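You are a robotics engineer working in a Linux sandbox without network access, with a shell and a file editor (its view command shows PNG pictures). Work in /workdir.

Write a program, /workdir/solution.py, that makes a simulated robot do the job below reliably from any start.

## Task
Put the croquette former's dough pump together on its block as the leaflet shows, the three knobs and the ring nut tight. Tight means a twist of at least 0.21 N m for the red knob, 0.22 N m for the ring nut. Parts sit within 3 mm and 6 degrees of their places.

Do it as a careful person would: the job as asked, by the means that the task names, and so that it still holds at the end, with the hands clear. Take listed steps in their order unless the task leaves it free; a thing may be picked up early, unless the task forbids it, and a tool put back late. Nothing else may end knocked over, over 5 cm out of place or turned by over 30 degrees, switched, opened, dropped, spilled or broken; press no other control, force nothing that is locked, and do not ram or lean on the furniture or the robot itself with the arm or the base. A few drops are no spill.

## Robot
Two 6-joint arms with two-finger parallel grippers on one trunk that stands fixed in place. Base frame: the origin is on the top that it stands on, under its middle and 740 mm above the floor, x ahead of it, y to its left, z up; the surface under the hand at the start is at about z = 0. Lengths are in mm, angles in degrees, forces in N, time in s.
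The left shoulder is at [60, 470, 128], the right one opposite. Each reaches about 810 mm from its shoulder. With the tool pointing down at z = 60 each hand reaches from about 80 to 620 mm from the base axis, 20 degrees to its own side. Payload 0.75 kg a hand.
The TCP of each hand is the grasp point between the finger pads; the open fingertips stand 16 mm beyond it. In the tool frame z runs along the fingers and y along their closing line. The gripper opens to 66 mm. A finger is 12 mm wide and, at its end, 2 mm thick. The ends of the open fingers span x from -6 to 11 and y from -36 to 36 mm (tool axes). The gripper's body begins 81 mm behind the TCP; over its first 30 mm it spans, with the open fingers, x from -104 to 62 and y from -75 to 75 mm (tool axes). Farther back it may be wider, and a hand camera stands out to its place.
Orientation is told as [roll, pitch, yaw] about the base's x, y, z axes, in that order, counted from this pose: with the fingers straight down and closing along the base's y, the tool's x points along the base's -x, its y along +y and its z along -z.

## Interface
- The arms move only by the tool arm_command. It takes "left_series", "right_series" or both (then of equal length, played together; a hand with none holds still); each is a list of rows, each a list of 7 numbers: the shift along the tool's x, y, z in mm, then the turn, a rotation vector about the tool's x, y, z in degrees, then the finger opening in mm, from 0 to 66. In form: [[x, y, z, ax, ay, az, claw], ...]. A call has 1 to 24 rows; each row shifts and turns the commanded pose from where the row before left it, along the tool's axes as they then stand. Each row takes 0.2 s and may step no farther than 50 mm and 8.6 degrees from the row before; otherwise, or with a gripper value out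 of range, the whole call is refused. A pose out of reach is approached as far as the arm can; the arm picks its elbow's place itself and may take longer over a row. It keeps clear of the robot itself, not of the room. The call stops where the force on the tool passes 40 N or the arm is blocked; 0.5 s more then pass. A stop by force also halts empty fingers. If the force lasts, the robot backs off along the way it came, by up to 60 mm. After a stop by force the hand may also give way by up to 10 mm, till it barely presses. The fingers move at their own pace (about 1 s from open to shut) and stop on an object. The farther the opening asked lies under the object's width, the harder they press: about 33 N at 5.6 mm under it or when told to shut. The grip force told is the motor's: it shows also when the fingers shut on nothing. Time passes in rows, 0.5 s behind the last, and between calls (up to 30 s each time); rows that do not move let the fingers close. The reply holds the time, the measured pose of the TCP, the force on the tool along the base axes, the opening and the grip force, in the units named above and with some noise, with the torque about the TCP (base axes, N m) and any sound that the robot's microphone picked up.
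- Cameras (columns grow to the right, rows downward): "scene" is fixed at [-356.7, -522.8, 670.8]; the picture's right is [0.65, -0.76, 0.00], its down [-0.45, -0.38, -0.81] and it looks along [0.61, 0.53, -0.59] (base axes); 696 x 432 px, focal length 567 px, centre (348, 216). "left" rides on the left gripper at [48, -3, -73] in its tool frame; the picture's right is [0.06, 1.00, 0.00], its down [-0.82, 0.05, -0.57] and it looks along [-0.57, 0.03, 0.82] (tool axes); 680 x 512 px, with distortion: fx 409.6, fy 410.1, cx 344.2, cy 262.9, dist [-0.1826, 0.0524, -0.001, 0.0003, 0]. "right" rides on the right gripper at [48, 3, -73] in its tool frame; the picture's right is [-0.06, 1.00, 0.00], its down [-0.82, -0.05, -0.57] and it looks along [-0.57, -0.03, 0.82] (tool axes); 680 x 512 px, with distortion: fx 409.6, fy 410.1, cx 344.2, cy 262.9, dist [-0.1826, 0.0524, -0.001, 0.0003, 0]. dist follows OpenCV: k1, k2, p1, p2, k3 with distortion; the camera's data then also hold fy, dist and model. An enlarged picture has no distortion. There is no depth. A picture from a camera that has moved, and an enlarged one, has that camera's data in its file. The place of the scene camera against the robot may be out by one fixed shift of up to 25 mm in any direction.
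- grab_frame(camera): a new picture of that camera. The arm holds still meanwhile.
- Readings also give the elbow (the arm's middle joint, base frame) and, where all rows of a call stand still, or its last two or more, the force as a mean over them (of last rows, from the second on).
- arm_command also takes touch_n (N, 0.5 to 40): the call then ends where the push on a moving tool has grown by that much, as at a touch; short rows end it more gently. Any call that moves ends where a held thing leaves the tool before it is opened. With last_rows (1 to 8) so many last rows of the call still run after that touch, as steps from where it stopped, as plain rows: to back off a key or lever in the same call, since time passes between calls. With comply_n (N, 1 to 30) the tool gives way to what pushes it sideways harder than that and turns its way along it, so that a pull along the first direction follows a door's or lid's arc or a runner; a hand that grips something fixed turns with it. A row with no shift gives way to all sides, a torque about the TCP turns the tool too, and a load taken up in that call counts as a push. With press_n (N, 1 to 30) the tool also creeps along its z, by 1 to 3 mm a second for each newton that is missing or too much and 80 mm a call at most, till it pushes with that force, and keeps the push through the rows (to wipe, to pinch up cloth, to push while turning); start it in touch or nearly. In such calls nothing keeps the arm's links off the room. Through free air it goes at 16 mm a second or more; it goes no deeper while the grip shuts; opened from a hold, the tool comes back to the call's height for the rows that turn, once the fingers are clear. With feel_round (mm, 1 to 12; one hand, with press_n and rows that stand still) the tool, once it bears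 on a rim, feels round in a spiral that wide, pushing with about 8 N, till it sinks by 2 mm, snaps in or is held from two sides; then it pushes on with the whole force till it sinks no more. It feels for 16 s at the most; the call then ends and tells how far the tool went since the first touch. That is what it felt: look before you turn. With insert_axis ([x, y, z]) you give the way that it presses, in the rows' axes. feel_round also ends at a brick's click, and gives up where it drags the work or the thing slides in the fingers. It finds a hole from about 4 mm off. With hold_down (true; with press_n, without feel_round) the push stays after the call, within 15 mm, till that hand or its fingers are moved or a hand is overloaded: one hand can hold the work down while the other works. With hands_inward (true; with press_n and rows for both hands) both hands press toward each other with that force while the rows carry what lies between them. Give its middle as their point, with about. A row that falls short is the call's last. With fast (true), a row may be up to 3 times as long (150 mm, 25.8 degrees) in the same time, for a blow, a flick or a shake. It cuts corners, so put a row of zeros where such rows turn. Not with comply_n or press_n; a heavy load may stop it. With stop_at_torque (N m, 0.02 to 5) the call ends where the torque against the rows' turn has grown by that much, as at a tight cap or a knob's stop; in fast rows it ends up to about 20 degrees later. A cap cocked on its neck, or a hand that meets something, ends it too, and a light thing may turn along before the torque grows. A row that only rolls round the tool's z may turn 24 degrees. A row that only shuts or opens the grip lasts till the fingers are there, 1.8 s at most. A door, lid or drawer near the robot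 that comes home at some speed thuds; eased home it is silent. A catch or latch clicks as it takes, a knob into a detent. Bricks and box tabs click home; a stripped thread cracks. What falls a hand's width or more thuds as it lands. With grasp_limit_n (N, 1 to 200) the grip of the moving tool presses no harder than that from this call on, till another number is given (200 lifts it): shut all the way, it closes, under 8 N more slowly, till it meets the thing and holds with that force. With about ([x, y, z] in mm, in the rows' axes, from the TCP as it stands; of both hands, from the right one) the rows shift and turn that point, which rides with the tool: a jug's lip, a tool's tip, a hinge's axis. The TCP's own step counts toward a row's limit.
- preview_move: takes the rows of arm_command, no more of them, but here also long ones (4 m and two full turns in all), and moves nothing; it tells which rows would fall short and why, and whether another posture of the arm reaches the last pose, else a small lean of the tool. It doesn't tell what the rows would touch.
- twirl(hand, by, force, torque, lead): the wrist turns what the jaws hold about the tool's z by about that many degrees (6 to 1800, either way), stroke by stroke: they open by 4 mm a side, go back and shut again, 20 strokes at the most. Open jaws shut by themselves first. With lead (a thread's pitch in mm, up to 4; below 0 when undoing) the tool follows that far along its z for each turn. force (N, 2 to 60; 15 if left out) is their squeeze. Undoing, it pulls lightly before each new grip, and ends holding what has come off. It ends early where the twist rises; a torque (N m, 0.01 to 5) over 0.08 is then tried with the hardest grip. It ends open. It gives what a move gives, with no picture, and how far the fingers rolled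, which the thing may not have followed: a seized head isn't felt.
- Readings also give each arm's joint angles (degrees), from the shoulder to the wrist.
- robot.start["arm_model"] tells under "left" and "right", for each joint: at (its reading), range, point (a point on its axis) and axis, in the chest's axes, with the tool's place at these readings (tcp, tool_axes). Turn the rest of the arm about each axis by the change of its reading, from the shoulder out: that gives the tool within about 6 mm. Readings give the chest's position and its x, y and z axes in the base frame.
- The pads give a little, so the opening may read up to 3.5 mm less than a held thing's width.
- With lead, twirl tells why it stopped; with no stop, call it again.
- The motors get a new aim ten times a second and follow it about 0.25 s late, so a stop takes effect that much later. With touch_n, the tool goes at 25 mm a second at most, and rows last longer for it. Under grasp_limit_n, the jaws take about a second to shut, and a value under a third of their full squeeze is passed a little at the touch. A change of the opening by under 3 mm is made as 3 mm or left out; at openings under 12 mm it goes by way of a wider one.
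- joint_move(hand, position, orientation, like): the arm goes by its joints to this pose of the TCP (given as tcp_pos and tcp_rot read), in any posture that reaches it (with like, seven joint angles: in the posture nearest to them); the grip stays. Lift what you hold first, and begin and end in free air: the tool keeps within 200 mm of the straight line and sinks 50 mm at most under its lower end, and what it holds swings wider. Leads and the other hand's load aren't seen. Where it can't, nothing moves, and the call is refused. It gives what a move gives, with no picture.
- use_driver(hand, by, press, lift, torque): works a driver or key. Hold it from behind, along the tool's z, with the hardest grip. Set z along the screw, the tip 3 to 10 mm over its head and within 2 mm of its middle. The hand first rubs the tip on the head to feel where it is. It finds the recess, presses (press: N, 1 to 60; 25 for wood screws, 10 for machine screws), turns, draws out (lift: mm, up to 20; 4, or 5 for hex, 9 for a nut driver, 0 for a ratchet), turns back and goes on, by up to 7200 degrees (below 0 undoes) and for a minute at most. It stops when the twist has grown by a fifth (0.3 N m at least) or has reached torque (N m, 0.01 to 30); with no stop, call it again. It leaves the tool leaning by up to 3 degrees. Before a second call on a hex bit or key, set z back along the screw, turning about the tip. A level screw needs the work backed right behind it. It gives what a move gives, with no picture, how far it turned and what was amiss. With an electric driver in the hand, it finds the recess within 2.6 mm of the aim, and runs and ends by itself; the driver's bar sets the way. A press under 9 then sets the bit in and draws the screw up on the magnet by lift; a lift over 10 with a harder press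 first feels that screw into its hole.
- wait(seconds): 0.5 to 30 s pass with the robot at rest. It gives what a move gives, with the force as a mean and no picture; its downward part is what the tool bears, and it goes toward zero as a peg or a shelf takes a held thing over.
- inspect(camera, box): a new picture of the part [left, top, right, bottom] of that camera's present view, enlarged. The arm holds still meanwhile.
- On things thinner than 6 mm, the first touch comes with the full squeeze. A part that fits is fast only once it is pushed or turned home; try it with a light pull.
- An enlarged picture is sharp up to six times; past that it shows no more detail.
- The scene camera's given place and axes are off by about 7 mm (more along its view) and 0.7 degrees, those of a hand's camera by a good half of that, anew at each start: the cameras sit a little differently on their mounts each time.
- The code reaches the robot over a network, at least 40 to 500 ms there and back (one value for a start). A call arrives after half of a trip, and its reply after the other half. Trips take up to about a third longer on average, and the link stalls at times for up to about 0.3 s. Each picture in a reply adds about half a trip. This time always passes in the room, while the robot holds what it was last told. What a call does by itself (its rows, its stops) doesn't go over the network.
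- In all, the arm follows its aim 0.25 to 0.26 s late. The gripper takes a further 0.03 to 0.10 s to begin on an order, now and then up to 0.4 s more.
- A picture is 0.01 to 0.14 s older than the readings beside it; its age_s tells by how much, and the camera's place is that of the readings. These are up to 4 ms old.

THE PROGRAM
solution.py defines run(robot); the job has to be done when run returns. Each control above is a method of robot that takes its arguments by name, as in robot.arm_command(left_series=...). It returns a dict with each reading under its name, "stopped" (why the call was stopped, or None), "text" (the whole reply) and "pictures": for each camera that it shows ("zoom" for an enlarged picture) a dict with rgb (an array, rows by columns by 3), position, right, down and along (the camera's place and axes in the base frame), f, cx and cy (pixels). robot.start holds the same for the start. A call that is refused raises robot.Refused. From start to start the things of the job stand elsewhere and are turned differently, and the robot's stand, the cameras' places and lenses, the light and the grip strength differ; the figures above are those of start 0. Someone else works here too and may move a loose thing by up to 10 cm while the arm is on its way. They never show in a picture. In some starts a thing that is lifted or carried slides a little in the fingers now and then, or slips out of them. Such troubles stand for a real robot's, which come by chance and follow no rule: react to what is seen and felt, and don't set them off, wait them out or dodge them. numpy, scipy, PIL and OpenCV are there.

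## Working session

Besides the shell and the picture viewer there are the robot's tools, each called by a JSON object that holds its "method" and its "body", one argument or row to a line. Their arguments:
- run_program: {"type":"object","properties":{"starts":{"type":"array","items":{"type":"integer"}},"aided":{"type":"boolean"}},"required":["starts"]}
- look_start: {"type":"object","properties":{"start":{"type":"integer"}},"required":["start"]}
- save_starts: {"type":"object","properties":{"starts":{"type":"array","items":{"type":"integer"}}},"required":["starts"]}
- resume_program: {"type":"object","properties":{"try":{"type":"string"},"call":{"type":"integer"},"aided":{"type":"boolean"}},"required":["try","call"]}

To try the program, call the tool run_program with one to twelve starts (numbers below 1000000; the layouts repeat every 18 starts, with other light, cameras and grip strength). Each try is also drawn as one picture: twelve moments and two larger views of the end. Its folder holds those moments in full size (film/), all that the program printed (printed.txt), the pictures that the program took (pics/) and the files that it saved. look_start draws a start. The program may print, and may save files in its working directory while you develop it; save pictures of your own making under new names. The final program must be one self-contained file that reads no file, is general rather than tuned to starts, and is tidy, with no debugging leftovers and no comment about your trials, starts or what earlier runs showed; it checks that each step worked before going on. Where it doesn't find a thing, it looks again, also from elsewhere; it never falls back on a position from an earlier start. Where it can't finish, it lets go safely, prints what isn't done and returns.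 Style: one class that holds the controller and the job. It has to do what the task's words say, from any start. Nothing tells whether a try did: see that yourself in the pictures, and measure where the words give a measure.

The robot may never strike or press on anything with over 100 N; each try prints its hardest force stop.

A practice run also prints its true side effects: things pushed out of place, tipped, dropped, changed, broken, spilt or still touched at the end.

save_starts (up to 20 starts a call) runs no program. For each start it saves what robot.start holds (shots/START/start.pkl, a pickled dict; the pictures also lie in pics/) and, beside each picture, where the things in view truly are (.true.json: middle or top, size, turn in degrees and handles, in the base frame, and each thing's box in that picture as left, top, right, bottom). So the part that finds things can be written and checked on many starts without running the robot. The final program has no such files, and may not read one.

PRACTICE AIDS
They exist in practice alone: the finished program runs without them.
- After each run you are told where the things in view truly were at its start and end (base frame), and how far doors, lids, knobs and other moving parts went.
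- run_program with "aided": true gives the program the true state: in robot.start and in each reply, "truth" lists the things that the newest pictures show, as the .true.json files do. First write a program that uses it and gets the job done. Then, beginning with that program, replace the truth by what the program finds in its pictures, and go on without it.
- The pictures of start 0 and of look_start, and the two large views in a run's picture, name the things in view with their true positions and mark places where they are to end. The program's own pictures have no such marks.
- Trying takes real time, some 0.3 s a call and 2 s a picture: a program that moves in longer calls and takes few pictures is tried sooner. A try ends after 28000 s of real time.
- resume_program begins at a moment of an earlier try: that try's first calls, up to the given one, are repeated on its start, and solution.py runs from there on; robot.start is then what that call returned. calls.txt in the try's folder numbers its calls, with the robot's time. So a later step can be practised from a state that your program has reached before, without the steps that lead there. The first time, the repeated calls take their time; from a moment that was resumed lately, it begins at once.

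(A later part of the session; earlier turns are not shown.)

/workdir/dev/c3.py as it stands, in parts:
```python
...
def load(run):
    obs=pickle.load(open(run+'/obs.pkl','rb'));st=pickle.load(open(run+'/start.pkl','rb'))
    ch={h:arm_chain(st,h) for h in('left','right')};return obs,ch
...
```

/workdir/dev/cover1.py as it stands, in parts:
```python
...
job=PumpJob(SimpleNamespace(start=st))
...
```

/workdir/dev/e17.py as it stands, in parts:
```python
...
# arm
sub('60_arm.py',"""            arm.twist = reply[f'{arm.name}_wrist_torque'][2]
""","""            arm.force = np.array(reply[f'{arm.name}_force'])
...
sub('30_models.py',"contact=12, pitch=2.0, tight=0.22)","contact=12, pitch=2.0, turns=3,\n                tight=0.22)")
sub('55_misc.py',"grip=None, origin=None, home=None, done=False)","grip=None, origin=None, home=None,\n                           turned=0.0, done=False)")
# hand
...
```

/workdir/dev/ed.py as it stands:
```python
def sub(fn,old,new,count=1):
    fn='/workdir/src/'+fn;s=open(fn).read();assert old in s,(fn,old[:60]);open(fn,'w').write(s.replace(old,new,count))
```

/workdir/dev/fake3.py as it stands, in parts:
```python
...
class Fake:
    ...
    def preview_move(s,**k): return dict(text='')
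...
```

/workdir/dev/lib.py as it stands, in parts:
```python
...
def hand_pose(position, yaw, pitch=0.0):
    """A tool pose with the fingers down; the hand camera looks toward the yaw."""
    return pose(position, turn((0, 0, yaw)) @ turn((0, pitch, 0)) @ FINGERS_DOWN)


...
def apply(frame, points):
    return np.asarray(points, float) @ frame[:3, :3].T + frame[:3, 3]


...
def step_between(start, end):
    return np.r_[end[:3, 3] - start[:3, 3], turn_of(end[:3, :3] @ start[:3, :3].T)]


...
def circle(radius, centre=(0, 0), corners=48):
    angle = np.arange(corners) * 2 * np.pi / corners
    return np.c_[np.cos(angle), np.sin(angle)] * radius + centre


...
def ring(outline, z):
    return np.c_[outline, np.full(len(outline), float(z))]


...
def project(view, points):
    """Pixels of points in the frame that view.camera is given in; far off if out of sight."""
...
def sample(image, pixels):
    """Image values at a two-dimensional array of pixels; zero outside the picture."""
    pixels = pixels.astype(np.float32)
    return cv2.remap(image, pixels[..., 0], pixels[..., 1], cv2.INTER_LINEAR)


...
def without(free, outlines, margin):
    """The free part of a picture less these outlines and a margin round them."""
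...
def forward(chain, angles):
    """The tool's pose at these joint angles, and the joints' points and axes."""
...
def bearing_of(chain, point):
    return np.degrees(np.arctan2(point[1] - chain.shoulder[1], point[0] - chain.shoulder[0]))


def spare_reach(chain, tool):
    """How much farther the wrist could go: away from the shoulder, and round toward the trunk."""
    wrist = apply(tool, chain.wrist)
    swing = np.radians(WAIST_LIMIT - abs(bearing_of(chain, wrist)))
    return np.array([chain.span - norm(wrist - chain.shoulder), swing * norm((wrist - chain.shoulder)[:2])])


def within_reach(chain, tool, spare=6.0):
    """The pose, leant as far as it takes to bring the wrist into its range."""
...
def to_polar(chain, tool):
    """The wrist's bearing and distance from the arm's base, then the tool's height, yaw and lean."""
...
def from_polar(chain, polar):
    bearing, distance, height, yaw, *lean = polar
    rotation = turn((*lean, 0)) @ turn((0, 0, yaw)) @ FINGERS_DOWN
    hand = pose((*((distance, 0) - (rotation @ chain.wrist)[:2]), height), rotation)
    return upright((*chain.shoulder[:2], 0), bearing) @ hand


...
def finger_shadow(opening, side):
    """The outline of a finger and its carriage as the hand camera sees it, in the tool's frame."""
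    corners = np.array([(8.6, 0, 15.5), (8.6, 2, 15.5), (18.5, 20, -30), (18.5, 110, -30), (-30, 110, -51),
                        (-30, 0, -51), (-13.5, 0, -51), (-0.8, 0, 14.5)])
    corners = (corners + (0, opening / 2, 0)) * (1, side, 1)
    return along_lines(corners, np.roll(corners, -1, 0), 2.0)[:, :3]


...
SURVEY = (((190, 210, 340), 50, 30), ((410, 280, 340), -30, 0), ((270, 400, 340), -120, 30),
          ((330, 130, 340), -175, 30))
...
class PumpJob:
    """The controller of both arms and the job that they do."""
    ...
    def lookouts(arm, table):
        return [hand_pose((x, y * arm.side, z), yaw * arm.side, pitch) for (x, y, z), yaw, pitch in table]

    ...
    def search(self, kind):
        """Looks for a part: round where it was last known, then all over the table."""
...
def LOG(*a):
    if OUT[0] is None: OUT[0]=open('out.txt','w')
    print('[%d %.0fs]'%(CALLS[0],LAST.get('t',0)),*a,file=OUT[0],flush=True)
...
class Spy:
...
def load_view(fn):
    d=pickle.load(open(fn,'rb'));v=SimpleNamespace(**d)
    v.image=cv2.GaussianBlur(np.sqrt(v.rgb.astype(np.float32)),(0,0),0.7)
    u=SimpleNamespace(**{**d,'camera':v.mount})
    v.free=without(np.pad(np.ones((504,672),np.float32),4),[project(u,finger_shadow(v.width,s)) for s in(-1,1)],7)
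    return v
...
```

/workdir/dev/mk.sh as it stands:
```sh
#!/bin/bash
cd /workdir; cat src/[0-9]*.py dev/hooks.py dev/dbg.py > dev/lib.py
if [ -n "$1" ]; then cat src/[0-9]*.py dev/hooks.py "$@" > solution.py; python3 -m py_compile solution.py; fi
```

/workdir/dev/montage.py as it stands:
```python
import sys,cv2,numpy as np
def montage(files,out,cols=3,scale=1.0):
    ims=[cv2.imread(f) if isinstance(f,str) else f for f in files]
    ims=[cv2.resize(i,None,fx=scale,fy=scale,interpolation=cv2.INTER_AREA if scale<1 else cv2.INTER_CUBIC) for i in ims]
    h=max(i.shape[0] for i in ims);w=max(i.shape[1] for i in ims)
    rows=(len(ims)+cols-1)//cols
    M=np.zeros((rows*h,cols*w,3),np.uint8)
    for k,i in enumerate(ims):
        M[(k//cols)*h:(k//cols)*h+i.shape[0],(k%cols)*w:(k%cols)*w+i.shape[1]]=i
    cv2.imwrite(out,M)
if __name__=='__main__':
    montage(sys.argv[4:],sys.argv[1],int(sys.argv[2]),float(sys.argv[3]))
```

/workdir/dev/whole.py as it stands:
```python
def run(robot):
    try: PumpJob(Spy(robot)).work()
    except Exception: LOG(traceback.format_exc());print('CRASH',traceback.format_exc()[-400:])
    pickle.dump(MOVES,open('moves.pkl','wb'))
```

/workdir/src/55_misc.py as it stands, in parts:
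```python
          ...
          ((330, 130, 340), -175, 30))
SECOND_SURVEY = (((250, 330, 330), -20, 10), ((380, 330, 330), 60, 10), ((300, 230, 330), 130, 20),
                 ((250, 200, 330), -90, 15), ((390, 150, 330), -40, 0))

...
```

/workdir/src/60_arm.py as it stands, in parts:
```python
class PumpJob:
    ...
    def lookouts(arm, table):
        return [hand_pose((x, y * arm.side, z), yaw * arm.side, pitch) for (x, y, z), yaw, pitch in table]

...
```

```bash
cd /workdir/dev && cat > e19.py <<'E'
from ed import sub
sub('55_misc.py',"""SECOND_SURVEY = (((250, 330, 330), -20, 10), ((380, 330, 330), 60, 10), ((300, 230, 330), 130, 20),
                 ((250, 200, 330), -90, 15), ((390, 150, 330), -40, 0))""","""SECOND_SURVEY = (((270, 330, 330), 105, 10), ((380, 330, 330), 60, 10), ((250, 330, 330), -20, 10),
                 ((250, 200, 330), -90, 15), ((370, 170, 320), -40, 0))""")
sub('60_arm.py',"""        return [hand_pose((x, y * arm.side, z), yaw * arm.side, pitch) for (x, y, z), yaw, pitch in table]""",
"""        return [within_reach(arm.chain, hand_pose((x, y * arm.side, z), yaw * arm.side, pitch))
                for (x, y, z), yaw, pitch in table]""")
E
python3 e19.py && bash mk.sh && python3 cover1.py | tail -21 | cut -c1-90; cd .. && sed -i 's/s.r\[h+._wrist_torque.\]=\[0,0,0.5 if s.strokes==0 else 0.05\]/s.r[h+"_wrist_torque"]=[0,0,0.5 if len(rows)==3 and abs(rows[0][5])>3 and np.random.rand()<.3 else 0.05]/; s/if .stop_at_torque. in k and rows:/if 0:/' dev/fake3.py && bash dev/mk.sh dev/whole.py && python3 dev/fake3.py 7 13
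```

```text
 510 0 1 1 2 2 2 1 2 2 2 2 2 1 1 1 1 1 1 1 1 1 1     . . . . . . . . . . . . . . . . . . .
 480 0 0 1 2 2 2 2 2 2 2 2 1 1 1 1 1 1 1 2 1 1 1     . . . . . . 1 . . . . . . . . . . . .
 450 0 0 0 2 2 2 2 3 2 2 3 1 1 1 1 1 2 2 2 1 0 0     . . . . . . 1 . 1 2 . 1 1 . . . . . .
 420 0 0 0 1 2 2 3 3 3 3 3 1 1 1 1 2 2 3 3 1 1 0     . . . . . . . . 1 . 1 . . . . . . . .
 390 0 0 0 1 2 2 3 3 3 3 3 3 3 3 3 3 4 4 3 1 1 0     . . . . . . 1 . 2 . . 1 3 . 1 . 1 . .
 360 0 0 0 0 1 2 3 3 3 3 3 3 3 3 3 3 4 3 3 2 2 1     . . . . . . . 1 . . . 1 . 2 2 2 1 . .
 330 0 0 0 0 1 1 2 3 3 3 3 3 3 3 3 5 4 4 2 2 2 1     . . 1 . . 1 . 2 2 1 . . . . . 1 . . .
 300 2 2 2 2 2 3 3 3 3 4 4 4 4 4 4 4 3 3 2 2 2 0     . . . 1 1 . 2 1 2 . 5 2 2 2 2 1 1 . .
 270 2 2 2 2 2 3 3 3 3 3 3 3 3 3 4 4 4 4 3 1 1 0     . . . 1 5 . 1 . 1 1 1 2 1 2 1 2 . . .
 240 2 2 2 2 2 3 3 3 2 2 2 2 2 4 4 4 4 4 3 2 2 1     . 1 . 1 1 . 1 1 2 2 1 5 . 1 1 3 . . .
 210 2 2 2 2 3 2 2 2 1 1 2 2 3 3 3 4 4 3 3 2 1 1     . 1 1 1 2 . 2 . 2 2 1 2 . . 2 1 . . .
 180 2 1 1 0 1 3 3 2 2 2 2 3 2 2 2 2 4 4 3 2 1 1     . . . . 1 . . 1 3 1 2 6 1 1 4 1 2 . 1
 150 0 0 1 2 2 3 3 2 3 2 2 3 3 3 2 2 3 3 4 3 1 0     . . 1 . . 1 1 2 4 3 1 2 5 1 4 2 . . .
 120 0 0 1 2 2 3 3 2 3 2 3 3 2 3 3 3 3 3 3 2 1 1     . . 1 1 . 2 1 1 . 2 2 . 3 3 2 1 2 . .
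  90 0 0 1 2 3 3 3 3 3 4 3 3 3 2 3 4 3 3 2 2 2 1     . . . 1 1 4 1 1 . 2 1 . . . 4 2 1 . .
  60 0 0 1 1 3 3 3 3 4 4 3 3 3 2 2 2 3 3 2 2 2 2     . . . . . . . . 1 . 1 . 1 2 1 3 . . .
  30 0 0 0 1 2 3 4 3 4 4 4 3 3 3 3 2 2 2 2 2 2 2     . . . 1 1 1 . . . . . . 2 1 2 1 . . .
   0 0 0 0 2 2 2 2 4 4 4 4 2 2 2 2 2 2 2 2 2 2 2     . . . 2 . . . . . . . . . . 3 1 2 . .
[ 1 10 96 92 29  2]
[(True, 133), (True, 78), (True, 14), (True, -31), (True, 4)]
[(True, -133), (True, -78), (True, -14), (True, 31), (True, -4)]
start 7 (257, 50) []:   shaft r 1.0 0 ;   shaft r 1.4 -7 ;   gear r 2.2 -7 ;   gear r 3.7 -14 ;   cover l 0.5 0 ;   knob l 0.0 0 ;   knob r 0.0 0 ;   knob l 0.0 0 ;   filling tube r 1.4 -7 ;Setback: no hand can get at the seal.
Setback: no hand can get at the seal.
Setback: no hand can get at the seal.
Setback: no hand can get at the seal.
Setback: no hand can get at the seal.
Setback: no hand can get at the seal.
Setback: no hand can get at the seal.
Setback: no hand can get at the seal.
Setback: no hand can get at the seal.
Stopped: the seal could not be fitted.
Not done: 1 x seal, 1 x nozzle, 1 x ring nut.
   t 456 cpu 7
start 13 (257, 50) []:   shaft r 1.0 0 ;   shaft r 1.4 -7 ;   gear l 2.0 -7 ;   gear r 10.9 -28 ;   cover l 19.5 42 ;   knob l 0.0 0 ;   knob l 0.0 0 ;   knob l 1.3 0 ;   filling tube r 1.0 0 ;   seal r 6.4 0 ;   nozzle r 3.3 0 ;   ring nut r 0.8 0 ;The pump is put together.
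   t 597 cpu 7
```

```bash
cd /workdir/dev && cat > cover2.py <<'E'
from cover1 import *
xs=np.arange(30,620,30);ys=np.arange(510,-1,-30)
G=np.array([(x,y) for y in ys for x in xs],float);ok=(norm(G-(60,470),axis=1)>125)&(norm(G,axis=1)>90)
arm=job.arms[0];v=load_view('/workdir/runs/016_start2/v012.pkl')
u=SimpleNamespace(**{**vars(v),'camera':arm.mount});v.free=without(np.pad(np.ones((504,672),np.float32),4),[project(u,finger_shadow(66,s)) for s in(-1,1)],7)
box=np.r_[ring(circle(25,corners=6),0),ring(circle(15,corners=6),40)]
def see(e):
    v.camera=job.lookouts(arm,[e])[0]@arm.mount
    f=lambda g:(sample(v.free,project(v,np.c_[g,np.zeros(len(g))][:,None]+box))>.99).all(1)&(norm(g-v.camera[:2,3],axis=1)<330)
    return f(G)*1.+f(G*(1,-1))
C=[]
for x in range(200,421,40):
  for y in range(170,471,50):
    for yaw in range(-180,180,20):
      for p in(0,15,30):
        t=hand_pose((x,y,330),yaw,p)
        if abs(to_polar(arm.chain,t)[3])<140 and spare_reach(arm.chain,t).min()>15 and to_polar(arm.chain,t)[1]>170: C.append(((x,y,330),yaw,p))
S=np.array([see(e) for e in C]);base=sum(see(e) for e in SURVEY)
ch=[]
val=lambda n:((1-0.3**(base*.7+n))*ok).sum(-1)
for k in range(4): ch.append(int(val(S[ch].sum(0)+S).argmax()))
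for it in range(3):
    for k in range(4): o=ch[:k]+ch[k+1:];ch[k]=int(val(S[o].sum(0)+S).argmax())
print([(C[i],round(to_polar(arm.chain,hand_pose(*C[i]))[3])) for i in ch])
for y,r,b in zip(ys,(S[ch].sum(0)).reshape(len(ys),-1).astype(int),base.reshape(len(ys),-1).astype(int)): print(y,*r,'   ',*b)
E
python3 cover2.py
```

```text
[(((400, 170, 330), -180, 30), -129), (((360, 320, 330), -60, 30), -26), (((360, 370, 330), 0, 30), 14), (((280, 220, 330), -180, 30), -116)]
510 0 0 0 0 1 1 1 1 1 1 2 2 2 2 2 2 2 2 2 1     0 0 0 0 0 1 1 2 1 1 1 1 1 1 1 1 2 1 1 1
480 0 0 0 0 0 1 1 1 2 2 2 3 3 3 4 2 2 1 1 1     0 0 0 0 0 1 2 2 2 2 1 1 1 1 1 2 2 2 2 1
450 0 0 0 0 0 1 2 2 2 2 2 3 3 3 3 2 2 2 2 1     0 0 0 0 0 1 2 2 2 2 2 2 2 2 1 2 2 2 2 1
420 0 0 0 0 1 2 2 2 2 2 2 3 3 3 2 2 2 2 2 1     0 0 0 0 1 2 2 2 2 2 2 3 2 2 2 3 2 2 2 1
390 1 1 0 1 1 2 2 2 2 2 2 3 3 3 2 2 2 2 2 1     0 0 0 1 2 2 2 2 2 2 2 2 3 1 2 3 2 2 2 0
360 1 2 2 2 2 2 2 2 2 2 2 2 3 3 3 2 2 2 2 1     0 0 1 1 2 2 2 2 2 2 2 2 2 2 3 2 3 2 1 0
330 2 2 2 3 3 4 4 3 2 2 2 3 3 3 3 2 3 2 2 1     0 1 1 2 2 2 2 2 2 2 2 2 2 3 3 3 2 2 2 0
300 2 2 2 3 3 3 3 3 4 4 3 3 3 3 3 2 3 3 2 1     1 1 1 2 2 2 2 2 2 2 2 2 1 3 3 3 2 1 2 1
270 2 2 2 3 2 3 3 3 3 4 3 3 3 3 3 3 3 3 3 1     1 2 2 3 3 2 2 2 2 2 2 2 2 3 3 2 2 1 1 1
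240 1 2 2 1 2 3 3 3 3 3 3 3 3 3 3 3 3 3 3 2     3 3 3 3 3 3 3 3 3 2 2 1 3 3 2 2 2 1 1 1
210 1 2 1 1 2 3 3 3 3 3 3 3 3 3 3 2 2 2 3 2     2 3 3 3 3 3 3 3 3 3 3 3 2 2 2 2 2 1 1 1
180 1 1 1 1 2 3 3 3 3 3 3 3 3 3 3 3 2 2 2 1     1 2 3 3 3 3 3 3 3 3 2 2 2 3 2 2 2 1 1 1
150 1 1 1 1 2 3 3 3 3 3 3 3 3 3 4 3 2 2 2 2     1 2 2 2 3 3 3 3 2 2 3 2 2 3 3 3 2 1 1 1
120 1 1 1 1 2 3 3 3 3 3 3 3 3 3 3 4 3 3 1 1     1 2 2 2 2 2 3 3 2 3 3 2 2 3 2 3 3 2 1 1
90 1 1 1 1 2 3 3 2 2 2 3 4 3 3 3 4 2 2 2 2     1 2 2 3 2 2 2 2 3 4 4 2 2 1 2 2 2 3 2 1
60 1 1 1 1 2 1 1 2 2 2 2 3 4 4 4 3 2 2 2 2     0 2 3 3 3 3 3 3 3 3 3 3 2 1 2 2 2 3 2 0
30 1 1 1 0 2 2 1 1 1 1 2 2 3 2 2 4 2 2 2 2     0 1 2 3 3 4 4 4 4 3 3 3 3 1 2 2 2 2 1 0
0 0 0 0 0 2 2 2 2 0 0 2 4 2 2 2 2 2 2 2 2     0 0 2 2 4 4 4 4 4 6 4 2 0 2 2 2 2 2 0 0
```

```bash
cd /workdir && python3 - <<'E'
import json,glob
for n in (7,13):
    T={}
    for f in glob.glob(f'/workdir/shots/{n}/**/*.true.json',recursive=True):
        d=json.load(open(f))
        for t in (d if isinstance(d,list) else d['things']): T[t['name'],*t['centre']]=t
    print(n,[(t['name'],t['centre'][:2],t['yaw']) for t in T.values()])
E
cd dev && python3 -c "
from montage import montage
import cv2
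montage([cv2.imread('/workdir/shots/%d/pics/000_scene.png'%n) for n in (7,13)],'/workdir/view/a.png',2,1)"
```

```text
7 [('gear shaft', [373.0, -118.0], -109.0), ('pump gear', [141.0, -103.0], -114.0), ('gear shaft', [353.0, -175.0], -109.0), ('pump gear', [126.0, -271.0], 90.0), ('pump cover', [189.0, 290.0], -139.0), ('filling tube', [437.0, -7.0], 130.0), ('nozzle seal', [117.0, 14.0], -8.0), ('dough nozzle', [447.0, -303.0], 94.0), ('red knob', [207.0, -120.0], 100.0), ('red knob', [391.0, 149.0], -164.0), ('red knob', [351.0, 229.0], 117.0), ('ring nut', [338.0, -302.0], -174.0), ('shaft block', [363.0, -146.0], -109.0), ('leaflet', [626.0, 19.0], -90.0)]
13 [('gear shaft', [303.0, -108.0], -105.0), ('pump gear', [70.0, -109.0], -42.0), ('gear shaft', [287.0, -166.0], -105.0), ('pump gear', [450.0, 30.0], -70.0), ('pump cover', [51.0, 197.0], -90.0), ('filling tube', [200.0, -96.0], -122.0), ('nozzle seal', [363.0, -218.0], 72.0), ('dough nozzle', [409.0, -142.0], 17.0), ('red knob', [316.0, 314.0], -97.0), ('red knob', [448.0, 351.0], -43.0), ('red knob', [351.0, 254.0], -130.0), ('ring nut', [233.0, -359.0], -135.0), ('shaft block', [295.0, -137.0], -105.0), ('leaflet', [605.0, 153.0], -87.0)]
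```

View /workdir/view/a.png

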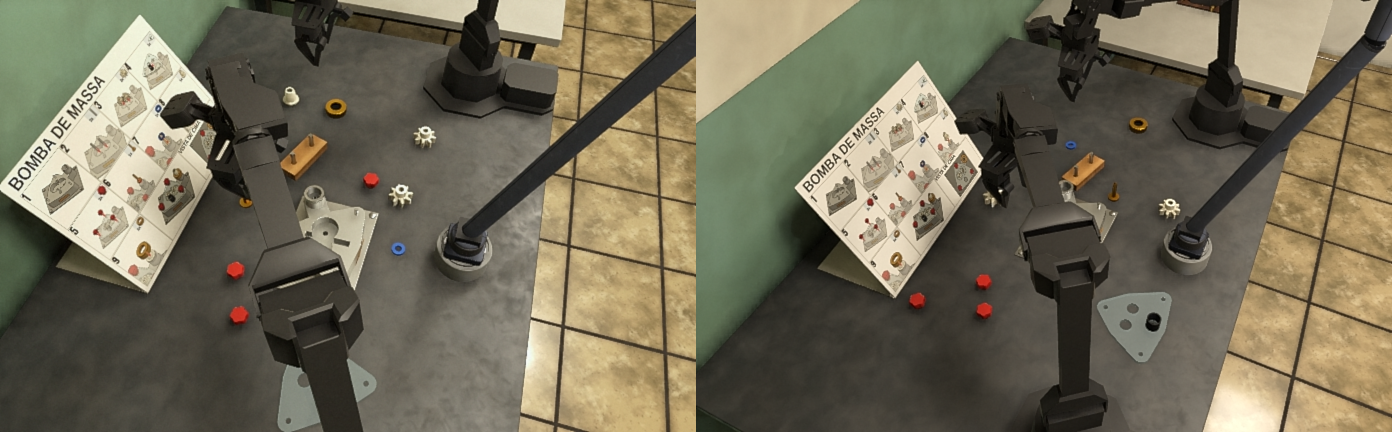

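```bash
cd /workdir/dev && cat > e20.py <<'E'
from ed import sub
sub('55_misc.py',"""SECOND_SURVEY = (((270, 330, 330), 105, 10), ((380, 330, 330), 60, 10), ((250, 330, 330), -20, 10),
                 ((250, 200, 330), -90, 15), ((370, 170, 320), -40, 0))""","""SECOND_SURVEY = (((280, 220, 330), -178, 30), ((390, 170, 330), -178, 30), ((360, 320, 330), -60, 30),
                 ((360, 370, 330), 0, 30))""")
E
python3 e20.py; bash mk.sh; python3 - <<'E'
from lib import *
for n in (0,7,13):
    st=pickle.load(open('/workdir/shots/%d/start.pkl'%n,'rb'))
    job=PumpJob(SimpleNamespace(start=st))
    for a in job.arms: print(n,a.name,a.chain.limits.tolist(),a.chain.shoulder,a.chain.wrist,a.angles,bearing_of(a.chain,apply(a.tool,a.chain.wrist)))
E
grep -l -i "waist\|fall short" *.py | head; grep -h "fall short" ../runs/*/out.txt ../runs/*/printed.txt | cut -c1-330 | sed -E 's/[0-9.-]+/N/g' | sort | uniq -c | sort -rn | head -8
```

```text
0 left [[-175.0, 175.0], [-104.0, 70.0], [2.0, 178.0], [-175.0, 175.0], [-105.0, 126.0], [-175.0, 175.0]] [ 60. 470. 128.] [  -0.03    0.02 -199.75] [ 52.89  21.89  58.65  -0.01 100.7   52.44] -52.894934826461196
0 right [[-175.0, 175.0], [-104.0, 70.0], [2.0, 178.0], [-175.0, 175.0], [-105.0, 126.0], [-175.0, 175.0]] [  60. -470.  128.] [  -0.07    0.02 -199.74] [39.5   2.57 85.53 -0.01 93.   39.25] 39.50563602752963
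7 left [[-175.0, 175.0], [-104.0, 70.0], [2.0, 178.0], [-175.0, 175.0], [-105.0, 126.0], [-175.0, 175.0]] [ 60. 470. 128.] [  -0.12    0.02 -199.76] [ 53.84  27.32  50.03   0.1  104.09  53.41] -53.8366854914982
7 right [[-175.0, 175.0], [-104.0, 70.0], [2.0, 178.0], [-175.0, 175.0], [-105.0, 126.0], [-175.0, 175.0]] [  60. -470.  128.] [  -0.03   -0.01 -199.74] [39.39  2.21 85.95  0.05 93.01 39.15] 39.39695430900226
13 left [[-175.0, 175.0], [-104.0, 70.0], [2.0, 178.0], [-175.0, 175.0], [-105.0, 126.0], [-175.0, 175.0]] [ 60. 470. 128.] [  -0.07    0.03 -199.74] [50.05  6.17 80.99  0.07 94.07 49.81] -50.04817630484316
13 right [[-175.0, 175.0], [-104.0, 70.0], [2.0, 178.0], [-175.0, 175.0], [-105.0, 126.0], [-175.0, 175.0]] [  60. -470.  128.] [  -0.07    0.02 -199.75] [ 51.32  13.79  66.24   0.09 101.2   50.88] 51.312037896213305
lib.py
     16 [N Ns] ('trunk', N, N, N) right hand would fall short: row N, N, N, N, N, N, N, N, N, N, N, N, N, N, N, N, N, N, N, N, N, N (row N: the arm would meet the robot's body; short by N mm and N degrees; no clear posture reaches the last pose from here)
     16 [N Ns] ('trunk', N, N, N) right hand would fall short: row N, N, N, N, N, N, N, N, N, N, N, N, N, N, N, N (row N: the arm would meet the robot's body; short by N mm and N degrees; no clear posture reaches the last pose from here)
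     16 [N Ns] ('trunk', N, N, N) right hand would fall short: row N, N, N, N, N, N, N, N, N, N, N, N, N (row N: the arm would meet the robot's body; short by N mm and N degrees; no clear posture reaches the last pose from here)
      8 [N Ns] ('base', N, N, N) right hand would fall short: row N (row N: the arm would meet the robot's body; short by N mm and N degrees; no clear posture reaches the last pose from here; it does with the tool turned by [N, N, N] degrees about the base axes)
      7 [N Ns] ('base', N, N, N) right hand would fall short: row N, N, N, N, N, N, N, N, N, N, N, N, N, N, N, N, N, N, N, N, N, N (row N: the arm would meet the robot's body; short by N mm and N degrees; no clear posture reaches the last pose from here)
      5 [N Ns] (N, N, N) right hand would fall short: row N, N, N, N, N, N, N (row N: the arm would meet the robot's body; short by N mm and N degrees; no clear posture reaches the last pose from here)
      5 [N Ns] ('base', N, N, N) right hand would fall short: row N, N, N, N, N, N, N, N, N, N (row N: the arm would meet the robot's body; short by N mm and N degrees; no clear posture reaches the last pose from here)
      4 [N Ns] preview_move {} right hand would fall short: row N, N (row N: the arm would meet the robot's body; short by N mm and N degrees; no clear posture reaches the last pose from here)
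```

```bash
cd /workdir && f=$(grep -l "'trunk'" runs/*/out.txt | head -1); echo $f; grep -v "^.*preview_move" $f | sed -E 's/(row [0-9]+)[0-9, ]* \(row/\1.. (row/; s/no clear posture reaches the last pose from here/NOCLEAR/; s/right hand would fall short: //' | cut -c1-150 | grep "trunk" | head -70; grep -l "'trunk'" dev/*.py | xargs cat | head -50
```

```text
runs/007_start0/out.txt
[2 5s] ('trunk', 30, 0, -60) row 12.. (row 12: the arm would meet the robot's body; short by 10.0 mm and 0.0 degrees; NOCLEAR)
[2 5s] ('trunk', 30, 0, -20) row 12.. (row 12: the arm would meet the robot's body; short by 10.0 mm and 0.0 degrees; NOCLEAR)
[2 5s] ('trunk', 30, 0, 20) row 12.. (row 12: the arm would meet the robot's body; short by 8.0 mm and 0.0 degrees; NOCLEAR)
[2 5s] ('trunk', 30, 0, 60) row 12.. (row 12: the arm would meet the robot's body; short by 10.0 mm and 0.0 degrees; NOCLEAR)
[2 5s] ('trunk', 30, 0, 100) row 12.. (row 12: the arm would meet the robot's body; short by 9.0 mm and 0.0 degrees; NOCLEAR)
[2 5s] ('trunk', 30, 0, 140) row 12.. (row 12: the arm would meet the robot's body; short by 10.0 mm and 0.0 degrees; NOCLEAR)
[2 5s] ('trunk', 30, 0, 180) row 12.. (row 12: the arm would meet the robot's body; short by 10.0 mm and 0.0 degrees; NOCLEAR)
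[2 5s] ('trunk', 30, 0, 220) row 12.. (row 12: the arm would meet the robot's body; short by 10.0 mm and 0.0 degrees; NOCLEAR)
[2 5s] ('trunk', 30, -45, -60) row 9.. (row 9: the arm would meet the robot's body; short by 5.0 mm and 0.0 degrees; NOCLEAR)
[2 5s] ('trunk', 30, -45, -20) row 9.. (row 9: the arm would meet the robot's body; short by 4.0 mm and 0.0 degrees; NOCLEAR)
[2 5s] ('trunk', 30, -45, 20) row 9.. (row 9: the arm would meet the robot's body; short by 5.0 mm and 0.0 degrees; NOCLEAR)
[2 5s] ('trunk', 30, -45, 60) row 9.. (row 9: the arm would meet the robot's body; short by 4.0 mm and 0.0 degrees; NOCLEAR)
[2 5s] ('trunk', 30, -45, 100) row 9.. (row 9: the arm would meet the robot's body; short by 4.0 mm and 0.0 degrees; NOCLEAR)
[2 5s] ('trunk', 30, -45, 140) row 9.. (row 9: the arm would meet the robot's body; short by 4.0 mm and 0.0 degrees; NOCLEAR)
[2 5s] ('trunk', 30, -45, 180) row 9.. (row 9: the arm would meet the robot's body; short by 5.0 mm and 0.0 degrees; NOCLEAR)
[2 5s] ('trunk', 30, -45, 220) row 9.. (row 9: the arm would meet the robot's body; short by 5.0 mm and 0.0 degrees; NOCLEAR)
[2 5s] ('trunk', 30, -85, -60) row 3.. (row 3: the arm would meet the robot's body; short by 99.0 mm and 0.0 degrees; NOCLEAR)
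[2 5s] ('trunk', 30, -85, -20) row 3.. (row 3: the arm would meet the robot's body; short by 99.0 mm and 0.0 degrees; NOCLEAR)
[2 5s] ('trunk', 30, -85, 20) row 3.. (row 3: the arm would meet the robot's body; short by 101.0 mm and 0.0 degrees; NOCLEAR)
[2 5s] ('trunk', 30, -85, 60) row 3.. (row 3: the arm would meet the robot's body; short by 99.0 mm and 0.0 degrees; NOCLEAR)
[2 5s] ('trunk', 30, -85, 100) row 3.. (row 3: the arm would meet the robot's body; short by 99.0 mm and 0.0 degrees; NOCLEAR)
[2 5s] ('trunk', 30, -85, 140) row 3.. (row 3: the arm would meet the robot's body; short by 97.0 mm and 0.0 degrees; NOCLEAR)
[2 5s] ('trunk', 30, -85, 180) row 3.. (row 3: the arm would meet the robot's body; short by 98.0 mm and 0.0 degrees; NOCLEAR)
[2 5s] ('trunk', 30, -85, 220) row 3.. (row 3: the arm would meet the robot's body; short by 98.0 mm and 0.0 degrees; NOCLEAR)
[2 5s] ('trunk', 130, 0, -60) row 12.. (row 12: the arm would meet the robot's body; short by 10.0 mm and 0.0 degrees; NOCLEAR)
[2 5s] ('trunk', 130, 0, -20) row 12.. (row 12: the arm would meet the robot's body; short by 10.0 mm and 0.0 degrees; NOCLEAR)
[2 5s] ('trunk', 130, 0, 20) row 12.. (row 12: the arm would meet the robot's body; short by 8.0 mm and 0.0 degrees; NOCLEAR)
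[2 5s] ('trunk', 130, 0, 60) row 12.. (row 12: the arm would meet the robot's body; short by 10.0 mm and 0.0 degrees; NOCLEAR)
[2 5s] ('trunk', 130, 0, 100) row 12.. (row 12: the arm would meet the robot's body; short by 9.0 mm and 0.0 degrees; NOCLEAR)
[2 5s] ('trunk', 130, 0, 140) row 12.. (row 12: the arm would meet the robot's body; short by 10.0 mm and 0.0 degrees; NOCLEAR)
[2 5s] ('trunk', 130, 0, 180) row 12.. (row 12: the arm would meet the robot's body; short by 10.0 mm and 0.0 degrees; NOCLEAR)
[2 5s] ('trunk', 130, 0, 220) row 12.. (row 12: the arm would meet the robot's body; short by 10.0 mm and 0.0 degrees; NOCLEAR)
[2 5s] ('trunk', 130, -45, -60) row 9.. (row 9: the arm would meet the robot's body; short by 4.0 mm and 0.0 degrees; NOCLEAR)
[2 5s] ('trunk', 130, -45, -20) row 9.. (row 9: the arm would meet the robot's body; short by 5.0 mm and 0.0 degrees; NOCLEAR)
[2 5s] ('trunk', 130, -45, 20) row 9.. (row 9: the arm would meet the robot's body; short by 5.0 mm and 0.0 degrees; NOCLEAR)
[2 5s] ('trunk', 130, -45, 60) row 9.. (row 9: the arm would meet the robot's body; short by 5.0 mm and 0.0 degrees; NOCLEAR)
[2 5s] ('trunk', 130, -45, 100) row 9.. (row 9: the arm would meet the robot's body; short by 4.0 mm and 0.0 degrees; NOCLEAR)
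[2 5s] ('trunk', 130, -45, 140) row 9.. (row 9: the arm would meet the robot's body; short by 3.0 mm and 0.0 degrees; NOCLEAR)
[2 5s] ('trunk', 130, -45, 180) row 9.. (row 9: the arm would meet the robot's body; short by 5.0 mm and 0.0 degrees; NOCLEAR)
[2 5s] ('trunk', 130, -45, 220) row 9.. (row 9: the arm would meet the robot's body; short by 5.0 mm and 0.0 degrees; NOCLEAR)
[2 5s] ('trunk', 130, -85, -60) row 3.. (row 3: the arm would meet the robot's body; short by 90.0 mm and 0.0 degrees; NOCLEAR)
[2 5s] ('trunk', 130, -85, -20) row 3.. (row 3: the arm would meet the robot's body; short by 90.0 mm and 0.0 degrees; NOCLEAR)
[2 5s] ('trunk', 130, -85, 20) row 3.. (row 3: the arm would meet the robot's body; short by 90.0 mm and 0.0 degrees; NOCLEAR)
[2 5s] ('trunk', 130, -85, 60) row 3.. (row 3: the arm would meet the robot's body; short by 90.0 mm and 0.0 degrees; NOCLEAR)
[2 5s] ('trunk', 130, -85, 100) row 3.. (row 3: the arm would meet the robot's body; short by 90.0 mm and 0.0 degrees; NOCLEAR)
[2 5s] ('trunk', 130, -85, 140) row 3.. (row 3: the arm would meet the robot's body; short by 88.0 mm and 0.0 degrees; NOCLEAR)
[2 5s] ('trunk', 130, -85, 180) row 3.. (row 3: the arm would meet the robot's body; short by 90.0 mm and 0.0 degrees; NOCLEAR)
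[2 5s] ('trunk', 130, -85, 220) row 3.. (row 3: the arm would meet the robot's body; short by 89.0 mm and 0.0 degrees; NOCLEAR)
```

```bash
cd /workdir && cat > dev/x_waist.py <<'E'
import re
def run(robot):
    job=PumpJob(Spy(robot));job.robot.r=robot
    for arm in job.arms:
      for r in (150,200,250,300,340,380,420,460,500,540,580):
        out=[]
        for z,yaw,lean in((20,0,(0,0)),(100,0,(0,0)),(20,90,(0,0)),(20,-90,(0,0)),(20,0,(0,-25)),(20,0,(-20*arm.side,0)),(20,0,(20*arm.side,0))):
            bs=np.r_[45,np.arange(68,112.1,2)]
            aims=[forward(arm.chain,arm.command)[0]]+[from_polar(arm.chain,np.r_[-b*arm.side,r,z+30,yaw,lean]) for b in bs]
            rows=[[*map(float,step_between(np.eye(4),inv(a)@b)),30.] for a,b in zip(aims,aims[1:])]
            try: t=robot.preview_move(**{arm.name+'_series':rows})['text']
            except robot.Refused as e: out.append('ref');continue
            m=re.search(r'fall short: row (\d+)',t)
            out.append('%4s%s'%(int(bs[int(m[1])-1]) if m else 'ok','b' if 'body' in t else ' '))
        LOG(arm.name,r,*out)
E
bash dev/mk.sh dev/x_waist.py
```

```text
(no output)
```

{"method": "run_program", "body": {
  "starts": [7],
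  "aided": true
}}

```text
start 7: the program ran to its end; ended at 18 s after 154 calls; force stops 0; side effects: none; picture: runs/017_start7/film.png
truly, at the start (base frame, mm): gear shaft middle [373.0, -118.0, 28.0], turned -109.0 degrees; pump gear middle [141.0, -103.0, 16.0], turned -114.0 degrees; gear shaft middle [353.0, -175.0, 28.0], turned -109.0 degrees; pump gear middle [126.0, -271.0, 16.0], turned 90.0 degrees; pump cover middle [189.0, 290.0, 17.0], turned -139.0 degrees; filling tube middle [437.0, -7.0, 24.0], turned 130.0 degrees; nozzle seal middle [117.0, 14.0, 3.0], turned -8.0 degrees; dough nozzle middle [447.0, -303.0, 18.0], turned 94.0 degrees; red knob middle [207.0, -120.0, 12.0], turned 100.0 degrees; red knob middle [391.0, 149.0, 12.0], turned -164.0 degrees; red knob middle [351.0, 229.0, 12.0], turned 117.0 degrees; ring nut middle [338.0, -302.0, 8.0], turned -174.0 degrees; shaft block middle [363.0, -146.0, 10.0], turned -109.0 degrees; leaflet middle [626.0, 19.0, 133.0], turned -90.0 degrees
truly, at the end (base frame, mm): gear shaft middle [373.0, -118.0, 28.0], turned -109.0 degrees; pump gear middle [141.0, -103.0, 16.0], turned -114.0 degrees; gear shaft middle [353.0, -175.0, 28.0], turned -109.0 degrees; pump gear middle [126.0, -271.0, 16.0], turned 90.0 degrees; pump cover middle [189.0, 290.0, 17.0], turned -139.0 degrees; filling tube middle [437.0, -7.0, 24.0], turned 130.0 degrees; nozzle seal middle [117.0, 14.0, 3.0], turned -8.0 degrees; dough nozzle middle [447.0, -303.0, 18.0], turned 94.0 degrees; red knob middle [207.0, -120.0, 12.0], turned 100.0 degrees; red knob middle [391.0, 149.0, 12.0], turned -164.0 degrees; red knob middle [351.0, 229.0, 12.0], turned 117.0 degrees; ring nut middle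 [338.0, -302.0, 8.0], turned -174.0 degrees; shaft block middle [363.0, -146.0, 10.0], turned -109.0 degrees; leaflet middle [626.0, 19.0, 133.0], turned -90.0 degrees
```

```bash
cd /workdir && cat $(ls -d runs/* | tail -1)/out.txt
```

```text
[0 0s] left 150   80b   80b   45b   45b   78b   78b   80b
[0 0s] left 200   78b   78b   78b   78b   78b   78b   78b
[0 0s] left 250   78b   78b   78b   78b   78b   78b   78b
[0 0s] left 300   78b   78b   78b   78b   78b   78b   78b
[0 0s] left 340   78b   78b   78b   78b   78b   78b   78b
[0 0s] left 380   78b   78b   78b   78b   78b   78b   78b
[0 0s] left 420   78b   78b   78b   78b   78b   78b   78b
[0 0s] left 460   78b   78b   78b   78b   78b   78b   78b
[0 0s] left 500   78b   78b   78b   78b   78b   78b   78b
[0 0s] left 540   78b   78b   78b   78b   78b   78b   78b
[0 0s] left 580   78b   45    78b   78b   78b   78b   78b
[0 0s] right 150   80b   80b   45b   45b   78b   78b   78b
[0 0s] right 200   78b   78b   78b   78b   78b   78b   78b
[0 0s] right 250   78b   78b   78b   78b   78b   78b   78b
[0 0s] right 300   78b   78b   78b   78b   78b   78b   78b
[0 0s] right 340   78b   78b   78b   78b   78b   78b   78b
[0 0s] right 380   78b   78b   78b   78b   78b   78b   78b
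[0 0s] right 420   78b   78b   78b   78b   78b   78b   78b
[0 0s] right 460   78b   78b   78b   78b   78b   78b   78b
[0 0s] right 500   78b   78b   78b   78b   78b   78b   78b
[0 0s] right 540   78b   68    78b   78b   78b   78b   78b
[0 0s] right 580   68    45    68    68    68    68    68 
```

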